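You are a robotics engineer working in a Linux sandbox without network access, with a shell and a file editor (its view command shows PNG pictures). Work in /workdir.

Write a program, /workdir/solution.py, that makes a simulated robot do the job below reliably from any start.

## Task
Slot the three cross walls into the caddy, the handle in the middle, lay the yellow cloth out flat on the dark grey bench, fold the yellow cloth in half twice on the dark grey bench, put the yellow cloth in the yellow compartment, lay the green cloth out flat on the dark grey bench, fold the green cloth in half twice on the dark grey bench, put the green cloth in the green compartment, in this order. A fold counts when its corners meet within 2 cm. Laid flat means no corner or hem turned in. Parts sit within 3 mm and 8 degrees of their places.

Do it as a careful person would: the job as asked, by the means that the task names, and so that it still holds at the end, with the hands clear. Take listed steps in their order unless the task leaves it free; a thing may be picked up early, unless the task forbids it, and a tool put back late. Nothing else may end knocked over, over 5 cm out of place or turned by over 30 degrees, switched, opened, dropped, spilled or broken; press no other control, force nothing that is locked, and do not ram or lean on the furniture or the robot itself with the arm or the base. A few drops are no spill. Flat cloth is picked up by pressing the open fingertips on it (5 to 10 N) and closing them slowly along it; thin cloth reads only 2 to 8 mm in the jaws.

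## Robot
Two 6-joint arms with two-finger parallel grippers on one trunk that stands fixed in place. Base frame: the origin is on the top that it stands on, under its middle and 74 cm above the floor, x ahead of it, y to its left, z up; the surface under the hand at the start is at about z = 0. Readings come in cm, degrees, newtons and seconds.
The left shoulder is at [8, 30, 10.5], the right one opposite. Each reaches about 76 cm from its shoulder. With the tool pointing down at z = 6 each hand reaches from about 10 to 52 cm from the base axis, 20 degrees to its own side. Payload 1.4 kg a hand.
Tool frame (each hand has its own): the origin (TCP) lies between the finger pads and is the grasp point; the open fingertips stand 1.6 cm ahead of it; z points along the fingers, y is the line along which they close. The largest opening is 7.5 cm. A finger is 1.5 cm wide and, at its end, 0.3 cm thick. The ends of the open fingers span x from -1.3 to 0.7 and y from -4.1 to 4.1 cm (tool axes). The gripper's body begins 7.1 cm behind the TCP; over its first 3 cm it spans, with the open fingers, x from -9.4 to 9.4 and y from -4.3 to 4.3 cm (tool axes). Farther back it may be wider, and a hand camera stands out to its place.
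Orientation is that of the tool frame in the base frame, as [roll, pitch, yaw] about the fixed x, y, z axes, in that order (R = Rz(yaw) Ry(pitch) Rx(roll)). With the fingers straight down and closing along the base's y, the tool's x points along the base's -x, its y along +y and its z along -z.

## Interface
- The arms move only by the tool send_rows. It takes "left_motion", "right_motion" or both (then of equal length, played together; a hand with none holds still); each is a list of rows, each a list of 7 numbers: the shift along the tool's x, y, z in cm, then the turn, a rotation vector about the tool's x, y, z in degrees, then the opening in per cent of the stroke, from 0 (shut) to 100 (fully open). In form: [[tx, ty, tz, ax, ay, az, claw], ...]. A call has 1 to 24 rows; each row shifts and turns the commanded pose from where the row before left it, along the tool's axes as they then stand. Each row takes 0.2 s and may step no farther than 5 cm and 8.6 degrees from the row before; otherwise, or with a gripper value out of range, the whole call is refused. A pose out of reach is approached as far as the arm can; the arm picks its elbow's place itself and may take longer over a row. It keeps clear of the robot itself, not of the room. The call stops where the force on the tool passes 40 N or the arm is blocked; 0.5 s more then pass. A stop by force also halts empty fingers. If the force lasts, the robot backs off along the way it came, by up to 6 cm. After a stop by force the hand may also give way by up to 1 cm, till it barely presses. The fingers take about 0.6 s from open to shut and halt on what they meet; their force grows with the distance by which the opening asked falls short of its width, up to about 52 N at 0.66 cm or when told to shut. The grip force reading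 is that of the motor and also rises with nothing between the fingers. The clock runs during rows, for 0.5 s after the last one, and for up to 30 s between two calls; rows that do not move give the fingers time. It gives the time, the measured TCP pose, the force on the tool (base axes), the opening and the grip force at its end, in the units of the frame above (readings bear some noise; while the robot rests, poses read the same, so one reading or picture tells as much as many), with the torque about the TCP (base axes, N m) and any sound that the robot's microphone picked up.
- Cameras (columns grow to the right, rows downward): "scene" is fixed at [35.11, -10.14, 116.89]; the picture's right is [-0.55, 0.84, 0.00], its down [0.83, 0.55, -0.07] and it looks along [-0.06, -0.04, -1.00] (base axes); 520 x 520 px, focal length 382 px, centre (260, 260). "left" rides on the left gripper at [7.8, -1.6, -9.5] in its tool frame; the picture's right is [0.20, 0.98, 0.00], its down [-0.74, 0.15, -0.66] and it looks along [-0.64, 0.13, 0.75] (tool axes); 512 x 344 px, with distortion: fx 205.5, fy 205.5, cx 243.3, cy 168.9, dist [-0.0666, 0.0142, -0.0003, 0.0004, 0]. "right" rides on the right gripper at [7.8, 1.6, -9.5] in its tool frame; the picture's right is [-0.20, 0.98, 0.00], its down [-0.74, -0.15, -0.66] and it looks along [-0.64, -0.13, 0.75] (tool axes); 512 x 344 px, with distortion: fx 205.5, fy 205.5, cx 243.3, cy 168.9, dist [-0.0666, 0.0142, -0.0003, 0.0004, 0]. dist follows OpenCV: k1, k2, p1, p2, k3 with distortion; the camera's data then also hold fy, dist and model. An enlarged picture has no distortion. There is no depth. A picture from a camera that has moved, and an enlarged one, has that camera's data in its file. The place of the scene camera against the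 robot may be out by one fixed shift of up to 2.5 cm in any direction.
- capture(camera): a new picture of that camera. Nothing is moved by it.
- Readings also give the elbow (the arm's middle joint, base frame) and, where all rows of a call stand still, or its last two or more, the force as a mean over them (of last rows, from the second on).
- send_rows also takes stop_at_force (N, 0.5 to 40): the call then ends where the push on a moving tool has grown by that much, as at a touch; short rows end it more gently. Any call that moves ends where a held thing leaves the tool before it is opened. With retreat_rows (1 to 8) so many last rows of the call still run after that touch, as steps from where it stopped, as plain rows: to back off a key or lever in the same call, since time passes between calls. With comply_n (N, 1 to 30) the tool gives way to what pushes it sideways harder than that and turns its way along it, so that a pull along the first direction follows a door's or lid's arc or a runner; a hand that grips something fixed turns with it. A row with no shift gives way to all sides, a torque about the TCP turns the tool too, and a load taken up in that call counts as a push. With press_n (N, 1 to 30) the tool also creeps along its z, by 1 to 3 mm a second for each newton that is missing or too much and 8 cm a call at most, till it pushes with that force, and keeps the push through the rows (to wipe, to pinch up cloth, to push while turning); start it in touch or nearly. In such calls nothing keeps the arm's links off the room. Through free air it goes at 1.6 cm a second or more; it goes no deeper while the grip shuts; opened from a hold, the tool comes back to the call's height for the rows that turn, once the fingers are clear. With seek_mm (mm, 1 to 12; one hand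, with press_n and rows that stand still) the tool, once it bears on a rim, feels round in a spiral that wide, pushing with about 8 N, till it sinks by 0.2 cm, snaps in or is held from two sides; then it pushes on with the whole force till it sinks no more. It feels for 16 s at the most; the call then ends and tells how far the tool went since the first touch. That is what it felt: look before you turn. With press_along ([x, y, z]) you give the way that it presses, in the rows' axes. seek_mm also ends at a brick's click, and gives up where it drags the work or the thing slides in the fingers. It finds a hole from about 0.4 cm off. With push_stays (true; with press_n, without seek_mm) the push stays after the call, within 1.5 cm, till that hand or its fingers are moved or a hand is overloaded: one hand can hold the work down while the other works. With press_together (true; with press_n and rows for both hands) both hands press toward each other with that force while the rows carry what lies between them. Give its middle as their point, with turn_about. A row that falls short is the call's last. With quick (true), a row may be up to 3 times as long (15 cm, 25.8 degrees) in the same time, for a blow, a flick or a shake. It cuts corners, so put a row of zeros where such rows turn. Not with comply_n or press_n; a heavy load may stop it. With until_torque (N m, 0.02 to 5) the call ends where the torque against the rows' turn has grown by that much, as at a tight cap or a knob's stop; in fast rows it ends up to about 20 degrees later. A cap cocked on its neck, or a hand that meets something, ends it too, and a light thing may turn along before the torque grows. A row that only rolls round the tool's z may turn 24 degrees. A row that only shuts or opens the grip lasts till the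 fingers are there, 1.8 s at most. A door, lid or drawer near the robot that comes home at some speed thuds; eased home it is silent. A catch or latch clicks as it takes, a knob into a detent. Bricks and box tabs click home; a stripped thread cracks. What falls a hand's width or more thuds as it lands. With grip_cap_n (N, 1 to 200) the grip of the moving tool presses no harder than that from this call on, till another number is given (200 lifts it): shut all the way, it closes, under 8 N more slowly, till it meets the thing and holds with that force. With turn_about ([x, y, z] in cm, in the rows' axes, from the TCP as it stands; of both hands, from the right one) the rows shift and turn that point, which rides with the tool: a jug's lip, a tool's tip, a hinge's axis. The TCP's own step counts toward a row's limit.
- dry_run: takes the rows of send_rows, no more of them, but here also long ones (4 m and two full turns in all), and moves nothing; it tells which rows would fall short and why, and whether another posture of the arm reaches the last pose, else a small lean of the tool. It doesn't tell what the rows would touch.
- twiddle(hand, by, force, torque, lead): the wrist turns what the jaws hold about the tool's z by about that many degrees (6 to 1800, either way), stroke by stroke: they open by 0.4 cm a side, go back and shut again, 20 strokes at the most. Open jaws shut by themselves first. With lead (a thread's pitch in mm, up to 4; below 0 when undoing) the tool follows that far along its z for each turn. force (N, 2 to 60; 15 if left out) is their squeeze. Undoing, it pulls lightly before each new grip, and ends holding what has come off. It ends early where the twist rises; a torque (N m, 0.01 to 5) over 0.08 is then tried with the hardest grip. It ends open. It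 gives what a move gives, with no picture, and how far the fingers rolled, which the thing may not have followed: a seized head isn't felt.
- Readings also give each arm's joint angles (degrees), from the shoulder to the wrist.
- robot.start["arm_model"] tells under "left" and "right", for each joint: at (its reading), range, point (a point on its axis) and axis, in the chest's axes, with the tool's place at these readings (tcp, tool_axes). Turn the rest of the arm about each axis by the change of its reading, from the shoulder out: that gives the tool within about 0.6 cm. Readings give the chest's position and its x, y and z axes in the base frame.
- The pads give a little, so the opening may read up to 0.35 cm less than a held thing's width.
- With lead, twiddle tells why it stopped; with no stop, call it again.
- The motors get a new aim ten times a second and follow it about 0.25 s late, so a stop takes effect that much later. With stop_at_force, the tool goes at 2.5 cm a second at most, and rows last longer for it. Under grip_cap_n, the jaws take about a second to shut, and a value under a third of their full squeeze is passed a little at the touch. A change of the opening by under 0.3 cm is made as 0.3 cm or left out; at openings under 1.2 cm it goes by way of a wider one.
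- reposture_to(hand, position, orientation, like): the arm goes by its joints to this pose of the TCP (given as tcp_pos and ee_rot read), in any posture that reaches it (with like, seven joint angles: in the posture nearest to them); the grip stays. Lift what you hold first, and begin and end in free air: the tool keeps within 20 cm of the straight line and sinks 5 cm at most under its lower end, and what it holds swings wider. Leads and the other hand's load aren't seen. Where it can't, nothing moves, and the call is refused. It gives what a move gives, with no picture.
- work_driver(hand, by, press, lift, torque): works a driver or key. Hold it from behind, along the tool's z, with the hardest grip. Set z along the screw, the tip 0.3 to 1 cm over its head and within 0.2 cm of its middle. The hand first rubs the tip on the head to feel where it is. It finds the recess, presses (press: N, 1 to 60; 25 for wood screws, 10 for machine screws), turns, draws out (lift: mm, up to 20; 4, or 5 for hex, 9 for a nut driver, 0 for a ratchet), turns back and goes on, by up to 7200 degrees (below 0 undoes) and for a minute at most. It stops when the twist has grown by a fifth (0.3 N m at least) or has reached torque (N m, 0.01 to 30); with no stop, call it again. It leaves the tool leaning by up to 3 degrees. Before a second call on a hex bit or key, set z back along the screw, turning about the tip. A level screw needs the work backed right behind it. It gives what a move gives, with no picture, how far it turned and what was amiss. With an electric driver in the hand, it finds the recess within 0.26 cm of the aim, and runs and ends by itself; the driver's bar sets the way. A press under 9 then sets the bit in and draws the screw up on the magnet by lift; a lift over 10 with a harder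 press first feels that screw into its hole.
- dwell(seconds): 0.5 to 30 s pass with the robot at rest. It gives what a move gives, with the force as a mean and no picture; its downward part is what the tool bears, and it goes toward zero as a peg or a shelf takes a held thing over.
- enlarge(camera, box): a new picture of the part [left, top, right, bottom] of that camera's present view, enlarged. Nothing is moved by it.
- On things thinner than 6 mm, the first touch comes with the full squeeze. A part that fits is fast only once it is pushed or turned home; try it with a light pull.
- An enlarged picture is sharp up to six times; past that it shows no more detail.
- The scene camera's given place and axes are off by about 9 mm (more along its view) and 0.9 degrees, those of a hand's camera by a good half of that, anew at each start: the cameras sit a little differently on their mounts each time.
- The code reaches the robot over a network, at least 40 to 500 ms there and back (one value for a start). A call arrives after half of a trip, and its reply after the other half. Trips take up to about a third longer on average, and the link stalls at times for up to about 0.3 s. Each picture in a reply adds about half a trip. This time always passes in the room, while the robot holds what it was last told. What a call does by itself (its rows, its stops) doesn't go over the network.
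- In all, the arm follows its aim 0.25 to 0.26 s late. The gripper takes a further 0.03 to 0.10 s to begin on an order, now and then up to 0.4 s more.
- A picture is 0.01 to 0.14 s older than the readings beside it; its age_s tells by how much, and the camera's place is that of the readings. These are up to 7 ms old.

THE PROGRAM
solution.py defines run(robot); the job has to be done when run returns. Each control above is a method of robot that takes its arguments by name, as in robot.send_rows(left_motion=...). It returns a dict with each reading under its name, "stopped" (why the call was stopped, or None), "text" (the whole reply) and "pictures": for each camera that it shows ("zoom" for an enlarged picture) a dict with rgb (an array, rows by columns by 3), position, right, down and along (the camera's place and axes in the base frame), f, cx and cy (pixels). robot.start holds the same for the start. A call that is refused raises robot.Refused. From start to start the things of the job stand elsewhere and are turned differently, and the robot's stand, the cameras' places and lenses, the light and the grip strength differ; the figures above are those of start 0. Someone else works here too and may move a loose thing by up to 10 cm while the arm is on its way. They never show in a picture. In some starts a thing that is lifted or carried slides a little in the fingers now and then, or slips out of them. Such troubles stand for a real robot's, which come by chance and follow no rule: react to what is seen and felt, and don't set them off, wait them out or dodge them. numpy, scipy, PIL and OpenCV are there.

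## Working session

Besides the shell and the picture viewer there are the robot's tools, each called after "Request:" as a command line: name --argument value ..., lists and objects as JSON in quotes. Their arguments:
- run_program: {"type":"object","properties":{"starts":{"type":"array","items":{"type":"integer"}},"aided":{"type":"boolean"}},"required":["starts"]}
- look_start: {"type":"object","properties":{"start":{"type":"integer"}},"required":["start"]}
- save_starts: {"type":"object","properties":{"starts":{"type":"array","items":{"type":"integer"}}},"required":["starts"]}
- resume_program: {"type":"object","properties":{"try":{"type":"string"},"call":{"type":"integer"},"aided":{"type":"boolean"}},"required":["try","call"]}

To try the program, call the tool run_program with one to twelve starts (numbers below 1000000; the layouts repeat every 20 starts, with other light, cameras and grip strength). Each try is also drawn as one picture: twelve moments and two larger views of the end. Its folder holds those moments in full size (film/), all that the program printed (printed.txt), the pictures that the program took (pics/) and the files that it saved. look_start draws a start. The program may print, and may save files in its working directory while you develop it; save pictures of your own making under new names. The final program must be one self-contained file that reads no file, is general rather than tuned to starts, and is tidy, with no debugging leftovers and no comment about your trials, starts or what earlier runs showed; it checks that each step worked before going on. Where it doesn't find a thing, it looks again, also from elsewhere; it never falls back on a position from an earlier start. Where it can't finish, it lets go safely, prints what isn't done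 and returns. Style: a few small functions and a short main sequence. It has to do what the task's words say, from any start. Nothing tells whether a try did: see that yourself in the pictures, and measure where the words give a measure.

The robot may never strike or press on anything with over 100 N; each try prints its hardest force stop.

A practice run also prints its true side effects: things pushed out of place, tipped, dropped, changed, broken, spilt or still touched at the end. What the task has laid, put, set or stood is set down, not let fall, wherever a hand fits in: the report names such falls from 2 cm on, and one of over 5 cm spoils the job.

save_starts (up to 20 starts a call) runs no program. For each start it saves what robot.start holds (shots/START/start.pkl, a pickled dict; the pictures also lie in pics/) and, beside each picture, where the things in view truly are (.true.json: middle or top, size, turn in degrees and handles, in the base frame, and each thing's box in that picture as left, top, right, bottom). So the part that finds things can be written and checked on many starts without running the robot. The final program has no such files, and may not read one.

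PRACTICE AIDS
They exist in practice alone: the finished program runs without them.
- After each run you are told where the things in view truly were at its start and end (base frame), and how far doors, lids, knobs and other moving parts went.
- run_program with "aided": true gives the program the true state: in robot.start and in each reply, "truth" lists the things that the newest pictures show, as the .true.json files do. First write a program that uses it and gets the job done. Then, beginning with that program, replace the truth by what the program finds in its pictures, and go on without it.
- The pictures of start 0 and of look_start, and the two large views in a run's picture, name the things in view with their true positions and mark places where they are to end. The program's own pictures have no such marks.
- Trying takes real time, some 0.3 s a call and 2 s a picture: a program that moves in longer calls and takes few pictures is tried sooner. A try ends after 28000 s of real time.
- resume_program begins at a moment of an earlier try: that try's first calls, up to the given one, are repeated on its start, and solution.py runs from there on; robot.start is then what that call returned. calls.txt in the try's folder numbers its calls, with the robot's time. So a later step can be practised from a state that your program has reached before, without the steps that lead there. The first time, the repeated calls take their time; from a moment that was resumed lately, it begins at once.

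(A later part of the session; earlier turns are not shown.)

Request:
run_program --starts '[342,343,344,345,346,347,348,349,350,351,352,353]'

```text
start 342: the program ran to its end; ended at 926 s after 471 calls; force stops 0; side effects: none; picture: runs/090_start342/film.png
truly, at the start (base frame, cm): end wall middle [29.9, -26.4, 2.3], turned 157.0 degrees; handle wall middle [31.1, -23.4, 3.6], turned 157.0 degrees; end wall middle [32.3, -20.5, 2.3], turned 157.0 degrees; yellow cloth middle [36.7, -59.3, 0.1], its own corners [[49.9, -75.1, 0.1], [52.5, -47.1, 0.1], [24.3, -44.0, 0.1], [21.7, -72.0, 0.3]], 100% lying open; dark grey bench top [13.5, -29.0, 0.0], turned 90.0 degrees; yellow compartment top [35.4, 5.5, 0.5], turned 90.0 degrees; green cloth middle [6.9, -61.0, 0.0], its own corners [[19.7, -77.2, 0.1], [23.0, -49.2, 0.1], [-5.1, -45.4, 0.1], [-8.4, -73.4, 0.1]], 100% lying open; green compartment top [16.6, 5.5, 0.5], turned 90.0 degrees; wall rest middle [31.1, -23.4, 0.8], turned 67.0 degrees; cloth caddy middle [26.0, 5.5, 2.0], turned 90.0 degrees
truly, at the end (base frame, cm): end wall middle [44.8, 5.6, 2.3], turned -90.0 degrees; handle wall middle [26.0, 5.6, 3.6], turned -90.0 degrees; end wall middle [7.2, 5.5, 2.3], turned -90.0 degrees; yellow cloth middle [35.2, 5.3, 0.8], its own corners [[42.2, -1.9, 0.7], [41.6, -1.8, 0.9], [41.2, -1.1, 1.4], [41.4, -1.0, 0.6]], 27% lying open; dark grey bench top [13.5, -29.0, 0.0], turned 90.0 degrees; yellow compartment top [35.4, 5.5, 0.5], turned 90.0 degrees; green cloth middle [16.7, 5.6, 0.9], its own corners [[22.9, -2.1, 0.7], [22.7, -1.8, 1.3], [22.8, -0.8, 1.8], [22.6, -0.8, 0.6]], 27% lying open; green compartment top [16.6, 5.5, 0.5], turned 90.0 degrees;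 cloth caddy middle [26.0, 5.5, 2.0], turned 90.0 degrees; wall rest middle [31.1, -23.1, 0.8], turned 67.0 degrees
All done.

start 343: the program ran to its end; ended at 1018 s after 550 calls; force stops 0; side effects: none; picture: runs/090_start343/film.png
truly, at the start (base frame, cm): end wall middle [26.5, -19.2, 2.3], turned 162.0 degrees; handle wall middle [27.4, -16.2, 3.6], turned 162.0 degrees; end wall middle [28.4, -13.1, 2.3], turned 162.0 degrees; yellow cloth middle [43.9, -64.1, 0.0], its own corners [[55.8, -81.0, 0.1], [58.3, -53.3, -3.7], [32.8, -47.8, 0.1], [27.9, -75.6, 0.1]], 100% lying open; dark grey bench top [18.5, -29.0, 0.0], turned 90.0 degrees; yellow compartment top [40.4, 5.5, 0.5], turned 90.0 degrees; green cloth middle [14.5, -67.4, 0.0], its own corners [[28.9, -82.1, 0.1], [29.3, -54.0, 0.1], [0.9, -53.2, 0.1], [0.6, -81.3, 0.1]], 100% lying open; green compartment top [21.6, 5.5, 0.5], turned 90.0 degrees; wall rest middle [27.4, -16.2, 0.8], turned 72.0 degrees; cloth caddy middle [31.0, 5.5, 2.0], turned 90.0 degrees
truly, at the end (base frame, cm): end wall middle [49.9, 5.3, 2.3], turned -90.0 degrees; handle wall middle [31.1, 5.6, 3.6], turned -90.0 degrees; end wall middle [12.3, 5.5, 2.3], turned -90.0 degrees; yellow cloth middle [39.7, 5.2, 0.8], its own corners [[46.5, -1.9, 0.7], [46.3, -1.8, 1.1], [45.9, -1.2, 1.4], [45.9, -1.1, 0.6]], 27% lying open; dark grey bench top [18.5, -29.0, 0.0], turned 90.0 degrees; yellow compartment top [40.5, 5.4, 0.5], turned 90.0 degrees; green cloth middle [21.3, 5.3, 0.8], its own corners [[27.6, -2.3, 0.7], [27.6, -2.1, 1.0], [26.9, -1.3, 1.5], [27.3, -1.3, 0.6]], 27% lying open; green compartment top [21.7, 5.5, 0.5], turned 90.0 degrees; cloth caddy middle [31.1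, 5.5, 2.0], turned 90.0 degrees; wipes carton middle [-8.0, 24.0, 5.5], turned 86.0 degrees; wall rest middle [27.7, -16.3, 0.8], turned 72.0 degrees
All done.

start 344: the program ran to its end; ended at 963 s after 530 calls; force stops 0; side effects: none; picture: runs/090_start344/film.png
truly, at the start (base frame, cm): end wall middle [25.0, -26.5, 2.3], turned -143.0 degrees; handle wall middle [23.1, -24.0, 3.6], turned -143.0 degrees; end wall middle [21.2, -21.4, 2.3], turned -143.0 degrees; yellow cloth middle [36.0, -59.9, 0.1], its own corners [[51.4, -73.6, 0.1], [49.8, -45.5, 0.1], [21.4, -46.7, 0.1], [23.1, -74.8, 0.3]], 100% lying open; dark grey bench top [13.5, -29.0, 0.0], turned 90.0 degrees; yellow compartment top [35.4, 5.5, 0.5], turned 90.0 degrees; green cloth middle [8.8, -65.7, 0.1], its own corners [[23.9, -79.7, 0.1], [22.9, -51.7, 0.2], [-5.5, -52.2, 0.1], [-4.4, -80.3, 0.1]], 100% lying open; green compartment top [16.6, 5.5, 0.5], turned 90.0 degrees; wall rest middle [23.1, -24.0, 0.8], turned 127.0 degrees; cloth caddy middle [26.0, 5.5, 2.0], turned 90.0 degrees
truly, at the end (base frame, cm): end wall middle [44.7, 5.5, 2.3], turned -90.0 degrees; handle wall middle [25.9, 5.5, 3.6], turned -90.0 degrees; end wall middle [7.1, 5.5, 2.3], turned -90.0 degrees; yellow cloth middle [35.1, 5.2, 0.8], its own corners [[41.0, -2.7, 0.7], [41.2, -2.5, 0.8], [41.2, -1.6, 1.1], [40.0, -1.8, 0.6]], 28% lying open; dark grey bench top [13.5, -29.0, 0.0], turned 90.0 degrees; yellow compartment top [35.3, 5.5, 0.5], turned 90.0 degrees; green cloth middle [16.4, 4.8, 0.8], its own corners [[22.6, -3.0, 0.8], [22.4, -2.8, 0.9], [22.3, -1.5, 1.5], [22.3, -1.8, 0.6]], 28% lying open; green compartment top [16.5, 5.5, 0.5], turned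 90.0 degrees; cloth caddy middle [25.9, 5.5, 2.0], turned 90.0 degrees; wall rest middle [23.2, -23.6, 0.8], turned 126.0 degrees; wipes carton middle [-13.0, 24.0, 5.5], turned 86.0 degrees
Trying again: stopped in row 8 (right hand): the held thing left the tool; the commanded pose is now the measured one.
Trying again: a part is not where it was.
All done.

start 345: the program ran to its end; ended at 914 s after 487 calls; force stops 0; side effects: none; picture: runs/090_start345/film.png
truly, at the start (base frame, cm): end wall middle [32.7, -21.4, 2.3], turned -143.0 degrees; handle wall middle [30.7, -18.9, 3.6], turned -143.0 degrees; end wall middle [28.8, -16.3, 2.3], turned -143.0 degrees; yellow cloth middle [34.2, -58.8, 0.0], its own corners [[49.8, -72.3, 0.1], [47.8, -44.3, 0.1], [19.5, -45.8, 0.1], [21.5, -73.8, 0.1]], 100% lying open; dark grey bench top [13.5, -29.0, 0.0], turned 90.0 degrees; yellow compartment top [35.4, 5.5, 0.5], turned 90.0 degrees; green cloth middle [7.6, -63.2, 0.1], its own corners [[24.2, -75.3, 0.1], [19.9, -47.5, 0.2], [-8.2, -51.5, 0.1], [-3.8, -79.3, 0.1]], 100% lying open; green compartment top [16.6, 5.5, 0.5], turned 90.0 degrees; wall rest middle [30.7, -18.9, 0.8], turned 127.0 degrees; cloth caddy middle [26.0, 5.5, 2.0], turned 90.0 degrees
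truly, at the end (base frame, cm): end wall middle [44.7, 5.5, 2.3], turned -90.0 degrees; handle wall middle [26.0, 5.5, 3.6], turned -90.0 degrees; end wall middle [7.1, 5.5, 2.3], turned -90.0 degrees; yellow cloth middle [35.5, 4.7, 1.0], its own corners [[42.0, -3.0, 0.6], [42.1, -2.5, 1.0], [42.9, -0.5, 1.6], [40.5, -1.3, 0.6]], 28% lying open; dark grey bench top [13.5, -29.0, 0.0], turned 90.0 degrees; yellow compartment top [35.3, 5.5, 0.5], turned 90.0 degrees; green cloth middle [16.6, 4.9, 0.9], its own corners [[23.2, -2.5, 1.1], [22.8, -2.3, 1.1], [22.7, -0.7, 2.0], [22.4, -1.6, 0.6]], 27% lying open; green compartment top [16.5, 5.5, 0.5], turned 90.0 degrees; cloth caddy middle [25.9, 5.5, 2.0], turned 90.0 degrees; wall rest middle [30.5, -18.6, 0.8], turned 127.0 degrees
All done.

start 346: the program ran to its end; ended at 1029 s after 477 calls; force stops 0; side effects: none; picture: runs/090_start346/film.png
truly, at the start (base frame, cm): end wall middle [26.0, -22.8, 2.3], turned 165.0 degrees; handle wall middle [26.8, -19.7, 3.6], turned 165.0 degrees; end wall middle [27.6, -16.6, 2.3], turned 165.0 degrees; yellow cloth middle [35.5, -66.4, 0.0], its own corners [[47.2, -83.4, 0.1], [52.4, -55.7, 0.1], [24.5, -50.1, 0.1], [19.4, -77.7, 0.1]], 100% lying open; dark grey bench top [13.5, -29.0, 0.0], turned 90.0 degrees; yellow compartment top [35.4, 5.5, 0.5], turned 90.0 degrees; green cloth middle [9.3, -65.5, 0.1], its own corners [[21.0, -82.5, 0.1], [26.2, -54.8, 0.1], [-1.6, -49.2, 0.1], [-6.8, -76.8, 0.1]], 100% lying open; green compartment top [16.6, 5.5, 0.5], turned 90.0 degrees; wall rest middle [26.8, -19.7, 0.8], turned 75.0 degrees; cloth caddy middle [26.0, 5.5, 2.0], turned 90.0 degrees
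truly, at the end (base frame, cm): end wall middle [44.7, 5.3, 2.3], turned -90.0 degrees; handle wall middle [25.9, 5.4, 3.6], turned -90.0 degrees; end wall middle [7.1, 5.6, 2.3], turned -90.0 degrees; yellow cloth middle [34.7, 5.1, 0.8], its own corners [[40.8, -2.7, 0.7], [40.8, -2.2, 0.8], [40.8, -1.5, 1.4], [40.6, -1.5, 0.6]], 27% lying open; dark grey bench top [13.5, -29.0, 0.0], turned 90.0 degrees; yellow compartment top [35.3, 5.4, 0.5], turned 90.0 degrees; green cloth middle [16.1, 5.2, 0.9], its own corners [[22.5, -2.2, 0.8], [22.3, -2.3, 1.1], [22.1, -1.4, 1.2], [22.0, -1.0, 0.6]], 27% lying open; green compartment top [16.5, 5.5, 0.5], turned 90.0 degrees; cloth caddy middle [25.9, 5.4, 2.0], turned 90.0 degrees; wall rest middle [27.0, -19.4, 0.8], turned 74.0 degrees
All done.

start 347: the program ran to its end; ended at 949 s after 484 calls; force stops 0; side effects: none; picture: runs/090_start347/film.png
truly, at the start (base frame, cm): end wall middle [27.3, -17.7, 2.3], turned -145.0 degrees; handle wall middle [25.5, -15.1, 3.6], turned -145.0 degrees; end wall middle [23.7, -12.5, 2.3], turned -145.0 degrees; yellow cloth middle [35.9, -66.9, 0.1], its own corners [[48.9, -82.9, 0.1], [51.8, -54.9, 0.1], [23.7, -51.5, 0.1], [20.8, -79.5, 0.3]], 100% lying open; dark grey bench top [13.5, -29.0, 0.0], turned 90.0 degrees; yellow compartment top [35.4, 5.5, 0.5], turned 90.0 degrees; green cloth middle [10.4, -60.7, 0.1], its own corners [[24.0, -76.2, 0.1], [25.9, -48.1, 0.1], [-2.4, -45.8, 0.1], [-4.2, -73.8, 0.1]], 100% lying open; green compartment top [16.6, 5.5, 0.5], turned 90.0 degrees; wall rest middle [25.5, -15.1, 0.8], turned 125.0 degrees; cloth caddy middle [26.0, 5.5, 2.0], turned 90.0 degrees
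truly, at the end (base frame, cm): end wall middle [44.7, 5.5, 2.3], turned -90.0 degrees; handle wall middle [25.9, 5.5, 3.6], turned -90.0 degrees; end wall middle [7.2, 5.4, 2.3], turned -90.0 degrees; yellow cloth middle [35.2, 5.0, 0.9], its own corners [[42.2, -2.2, 0.7], [41.7, -2.1, 1.2], [41.4, -1.0, 1.5], [41.7, -1.0, 0.6]], 27% lying open; dark grey bench top [13.5, -29.0, 0.0], turned 90.0 degrees; yellow compartment top [35.4, 5.5, 0.5], turned 90.0 degrees; green cloth middle [15.9, 5.5, 0.9], its own corners [[22.6, -1.6, 0.7], [21.8, -2.1, 1.4], [21.8, -0.3, 1.8], [22.3, -0.4, 0.6]], 28% lying open; green compartment top [16.6, 5.5, 0.5], turned 90.0 degrees; cloth caddy middle [26.0, 5.5, 2.0], turned 90.0 degrees
All done.

start 348: the program ran to its end; ended at 980 s after 515 calls; force stops 0; side effects: none; picture: runs/090_start348/film.png
truly, at the start (base frame, cm): end wall middle [22.8, -17.9, 2.3], turned -157.0 degrees; handle wall middle [21.5, -15.0, 3.6], turned -157.0 degrees; end wall middle [20.3, -12.0, 2.3], turned -157.0 degrees; yellow cloth middle [38.1, -58.9, 0.0], its own corners [[50.6, -75.3, 0.1], [53.5, -47.5, -2.2], [26.4, -43.1, 0.1], [22.6, -71.0, 0.1]], 100% lying open; dark grey bench top [13.5, -29.0, 0.0], turned 90.0 degrees; yellow compartment top [35.4, 5.5, 0.5], turned 90.0 degrees; green cloth middle [11.3, -68.4, 0.1], its own corners [[24.4, -84.3, 0.1], [27.2, -56.3, 0.1], [-1.0, -53.1, 0.1], [-3.7, -81.1, 0.1]], 100% lying open; green compartment top [16.6, 5.5, 0.5], turned 90.0 degrees; wall rest middle [21.5, -15.0, 0.8], turned 113.0 degrees; cloth caddy middle [26.0, 5.5, 2.0], turned 90.0 degrees
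truly, at the end (base frame, cm): end wall middle [7.2, 5.5, 2.3], turned -90.0 degrees; handle wall middle [26.0, 5.5, 3.6], turned -90.0 degrees; end wall middle [44.8, 5.5, 2.3], turned -90.0 degrees; yellow cloth middle [35.6, 5.4, 0.9], its own corners [[42.0, -2.3, 0.7], [41.8, -2.1, 0.9], [41.6, -1.2, 1.0], [40.8, -1.6, 0.6]], 28% lying open; dark grey bench top [13.5, -29.0, 0.0], turned 90.0 degrees; yellow compartment top [35.4, 5.6, 0.5], turned 90.0 degrees; green cloth middle [16.6, 5.2, 0.8], its own corners [[23.4, -1.9, 0.7], [23.2, -1.9, 0.9], [22.6, -0.9, 1.5], [23.1, -1.3, 0.6]], 27% lying open; green compartment top [16.6, 5.6, 0.5], turned 90.0 degrees; cloth caddy middle [26.0, 5.6, 2.0], turned 90.0 degrees; wall rest middle [21.9, -15.4, 0.8], turned 111.0 degrees
All done.

start 349: the program ran to its end; ended at 917 s after 502 calls; force stops 0; side effects: none; picture: runs/090_start349/film.png
truly, at the start (base frame, cm): end wall middle [23.6, -17.8, 2.3], turned -176.0 degrees; handle wall middle [23.4, -14.6, 3.6], turned -176.0 degrees; end wall middle [23.2, -11.4, 2.3], turned -176.0 degrees; yellow cloth middle [38.0, -60.6, 0.0], its own corners [[48.3, -78.5, 0.1], [53.4, -51.4, -3.7], [28.5, -43.4, 0.1], [21.0, -70.5, 0.1]], 100% lying open; dark grey bench top [13.5, -29.0, 0.0], turned 90.0 degrees; yellow compartment top [35.4, 5.5, 0.5], turned 90.0 degrees; green cloth middle [13.1, -61.0, 0.1], its own corners [[27.7, -75.6, 0.1], [27.8, -47.5, 0.2], [-0.6, -46.9, 0.1], [-0.7, -75.0, 0.1]], 100% lying open; green compartment top [16.6, 5.5, 0.5], turned 90.0 degrees; wall rest middle [23.4, -14.6, 0.8], turned 94.0 degrees; cloth caddy middle [26.0, 5.5, 2.0], turned 90.0 degrees
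truly, at the end (base frame, cm): end wall middle [44.7, 5.5, 2.3], turned -90.0 degrees; handle wall middle [25.9, 5.4, 3.6], turned -90.0 degrees; end wall middle [7.1, 5.5, 2.3], turned -90.0 degrees; yellow cloth middle [34.3, 5.0, 0.8], its own corners [[40.6, -2.6, 0.7], [40.5, -2.3, 0.8], [40.1, -1.8, 1.4], [40.0, -1.5, 0.6]], 28% lying open; dark grey bench top [13.5, -29.0, 0.0], turned 90.0 degrees; yellow compartment top [35.3, 5.5, 0.5], turned 90.0 degrees; green cloth middle [15.9, 5.2, 0.8], its own corners [[22.9, -1.9, 1.0], [22.1, -1.9, 1.0], [21.7, -1.3, 1.6], [22.4, -1.2, 0.6]], 28% lying open; green compartment top [16.5, 5.5, 0.5], turned 90.0 degrees; cloth caddy middle [25.9, 5.5, 2.0], turned 90.0 degrees
All done.

start 350: the program ran to its end; ended at 943 s after 474 calls; force stops 0; side effects: none; picture: runs/090_start350/film.png
truly, at the start (base frame, cm): end wall middle [29.4, -23.1, 2.3], turned 174.0 degrees; handle wall middle [29.7, -19.9, 3.6], turned 174.0 degrees; end wall middle [30.1, -16.8, 2.3], turned 174.0 degrees; yellow cloth middle [39.0, -66.0, 0.0], its own corners [[52.2, -81.9, 0.1], [53.2, -54.0, -3.0], [26.7, -50.7, 0.1], [24.0, -78.7, 0.3]], 100% lying open; dark grey bench top [13.5, -29.0, 0.0], turned 90.0 degrees; yellow compartment top [35.4, 5.5, 0.5], turned 90.0 degrees; green cloth middle [12.1, -60.5, 0.1], its own corners [[24.0, -77.3, 0.2], [28.8, -49.6, 0.1], [1.0, -44.3, 0.1], [-3.8, -72.0, 0.1]], 100% lying open; green compartment top [16.6, 5.5, 0.5], turned 90.0 degrees; wall rest middle [29.7, -19.9, 0.8], turned 84.0 degrees; cloth caddy middle [26.0, 5.5, 2.0], turned 90.0 degrees
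truly, at the end (base frame, cm): end wall middle [44.7, 5.6, 2.3], turned -90.0 degrees; handle wall middle [25.9, 5.6, 3.6], turned -90.0 degrees; end wall middle [7.1, 5.6, 2.3], turned -90.0 degrees; yellow cloth middle [34.7, 5.1, 0.8], its own corners [[41.4, -2.2, 0.8], [41.0, -2.1, 0.9], [40.7, -1.2, 1.6], [41.0, -1.3, 0.6]], 27% lying open; dark grey bench top [13.5, -29.0, 0.0], turned 90.0 degrees; yellow compartment top [35.3, 5.6, 0.5], turned 90.0 degrees; green cloth middle [16.4, 5.3, 0.8], its own corners [[23.6, -1.7, 0.7], [22.9, -1.6, 0.9], [22.5, -1.1, 1.1], [22.8, -1.0, 0.6]], 27% lying open; green compartment top [16.5, 5.6, 0.5], turned 90.0 degrees; cloth caddy middle [25.9, 5.6, 2.0], turned 90.0 degrees; wall rest middle [30.0, -19.7, 0.8], turned 83.0 degrees
All done.

start 351: the program ran to its end; ended at 912 s after 467 calls; force stops 0; side effects: none; picture: runs/090_start351/film.png
truly, at the start (base frame, cm): end wall middle [31.4, -20.7, 2.3], turned 176.0 degrees; handle wall middle [31.6, -17.5, 3.6], turned 176.0 degrees; end wall middle [31.8, -14.3, 2.3], turned 176.0 degrees; yellow cloth middle [44.3, -66.8, 0.0], its own corners [[59.3, -79.3, -3.2], [57.0, -51.4, 0.1], [28.8, -54.8, 0.1], [32.7, -82.7, 0.1]], 100% lying open; dark grey bench top [18.5, -29.0, 0.0], turned 90.0 degrees; yellow compartment top [40.4, 5.5, 0.5], turned 90.0 degrees; green cloth middle [16.2, -71.2, 0.1], its own corners [[34.1, -81.5, 0.3], [26.8, -54.3, 0.1], [-0.8, -61.3, 0.1], [6.6, -88.4, 0.1]], 100% lying open; green compartment top [21.6, 5.5, 0.5], turned 90.0 degrees; wall rest middle [31.6, -17.5, 0.8], turned 86.0 degrees; cloth caddy middle [31.0, 5.5, 2.0], turned 90.0 degrees
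truly, at the end (base frame, cm): end wall middle [49.7, 5.6, 2.3], turned -90.0 degrees; handle wall middle [30.9, 5.6, 3.6], turned -90.0 degrees; end wall middle [12.1, 5.5, 2.3], turned -90.0 degrees; yellow cloth middle [40.9, 5.3, 0.8], its own corners [[47.5, -2.1, 0.7], [47.0, -1.9, 1.0], [46.9, -1.0, 1.5], [46.8, -1.4, 0.6]], 27% lying open; dark grey bench top [18.5, -29.0, 0.0], turned 90.0 degrees; yellow compartment top [40.3, 5.5, 0.5], turned 90.0 degrees; green cloth middle [21.2, 5.4, 0.8], its own corners [[27.6, -2.3, 0.7], [27.2, -2.1, 1.2], [26.7, -1.4, 1.7], [26.8, -1.4, 0.6]], 28% lying open; green compartment top [21.5, 5.5, 0.5], turned 90.0 degrees; cloth caddy middle [30.9, 5.5, 2.0], turned 90.0 degrees; wipes carton middle [-8.0, 24.0, 5.5], turned 86.0 degrees
All done.

start 352: the program ran to its end; ended at 940 s after 511 calls; force stops 0; side effects: none; picture: runs/090_start352/film.png
truly, at the start (base frame, cm): end wall middle [31.0, -28.2, 2.3], turned -157.0 degrees; handle wall middle [29.8, -25.2, 3.6], turned -157.0 degrees; end wall middle [28.6, -22.3, 2.3], turned -157.0 degrees; yellow cloth middle [34.8, -60.8, 0.1], its own corners [[50.5, -73.8, 0.1], [48.0, -45.9, 0.1], [19.7, -48.5, 0.1], [22.5, -75.9, 0.3]], 100% lying open; dark grey bench top [13.5, -29.0, 0.0], turned 90.0 degrees; yellow compartment top [35.4, 5.5, 0.5], turned 90.0 degrees; green cloth middle [12.9, -63.9, 1.2], its own corners [[7.0, -74.7, 0.2], [21.0, -71.8, 0.1], [21.6, -55.2, 0.1], [2.6, -53.2, 0.1]], 43% lying open; green compartment top [16.6, 5.5, 0.5], turned 90.0 degrees; wall rest middle [29.8, -25.2, 0.8], turned 113.0 degrees; cloth caddy middle [26.0, 5.5, 2.0], turned 90.0 degrees
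truly, at the end (base frame, cm): end wall middle [44.7, 5.4, 2.3], turned -90.0 degrees; handle wall middle [26.0, 5.4, 3.6], turned -90.0 degrees; end wall middle [7.2, 5.5, 2.3], turned -90.0 degrees; yellow cloth middle [35.2, 5.1, 0.8], its own corners [[41.8, -2.2, 0.9], [42.1, -1.7, 0.8], [41.7, -1.1, 1.0], [41.1, -1.2, 0.6]], 28% lying open; dark grey bench top [13.5, -29.0, 0.0], turned 90.0 degrees; yellow compartment top [35.4, 5.5, 0.5], turned 90.0 degrees; green cloth middle [16.2, 5.4, 0.9], its own corners [[22.7, -2.1, 1.1], [22.3, -1.9, 1.1], [22.0, -1.4, 1.3], [22.0, -1.2, 0.6]], 27% lying open; green compartment top [16.6, 5.5, 0.5], turned 90.0 degrees; cloth caddy middle [26.0, 5.5, 2.0], turned 90.0 degrees; wall rest middle [29.4, -25.4, 0.8], turned 112.0 degrees
All done.

start 353: the program ran to its end; ended at 959 s after 512 calls; force stops 0; side effects: none; picture: runs/090_start353/film.png
truly, at the start (base frame, cm): end wall middle [30.5, -18.9, 2.3], turned -151.0 degrees; handle wall middle [29.0, -16.1, 3.6], turned -151.0 degrees; end wall middle [27.4, -13.2, 2.3], turned -151.0 degrees; yellow cloth middle [39.6, -58.9, 0.1], its own corners [[54.4, -73.1, 0.1], [53.8, -45.0, 0.1], [25.4, -45.5, 0.1], [26.1, -72.8, 0.3]], 100% lying open; yellow compartment top [40.4, 5.5, 0.5], turned 90.0 degrees; green cloth middle [17.9, -63.9, 1.2], its own corners [[12.0, -74.7, 0.2], [26.0, -71.8, 0.1], [26.5, -55.1, 0.1], [7.6, -53.2, 0.1]], 43% lying open; green compartment top [21.6, 5.5, 0.5], turned 90.0 degrees; wall rest middle [29.0, -16.1, 0.8], turned 119.0 degrees; cloth caddy middle [31.0, 5.5, 2.0], turned 90.0 degrees
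truly, at the end (base frame, cm): end wall middle [49.6, 5.5, 2.3], turned -90.0 degrees; handle wall middle [30.9, 5.5, 3.6], turned -90.0 degrees; end wall middle [12.1, 5.5, 2.3], turned -90.0 degrees; yellow cloth middle [40.0, 4.9, 0.9], its own corners [[46.0, -2.9, 0.8], [46.5, -2.6, 1.1], [46.4, -1.6, 1.6], [45.5, -1.7, 0.6]], 29% lying open; dark grey bench top [18.5, -29.0, 0.0], turned 90.0 degrees; yellow compartment top [40.3, 5.5, 0.5], turned 90.0 degrees; green cloth middle [21.5, 5.1, 0.9], its own corners [[28.5, -1.8, 0.7], [27.8, -2.4, 0.7], [28.1, -0.9, 1.0], [27.7, -0.6, 0.6]], 28% lying open; green compartment top [21.5, 5.5, 0.5], turned 90.0 degrees; cloth caddy middle [30.9, 5.5, 2.0], turned 90.0 degrees; wipes carton middle [-8.0, 24.0, 5.5], turned 86.0 degrees
All done.
```

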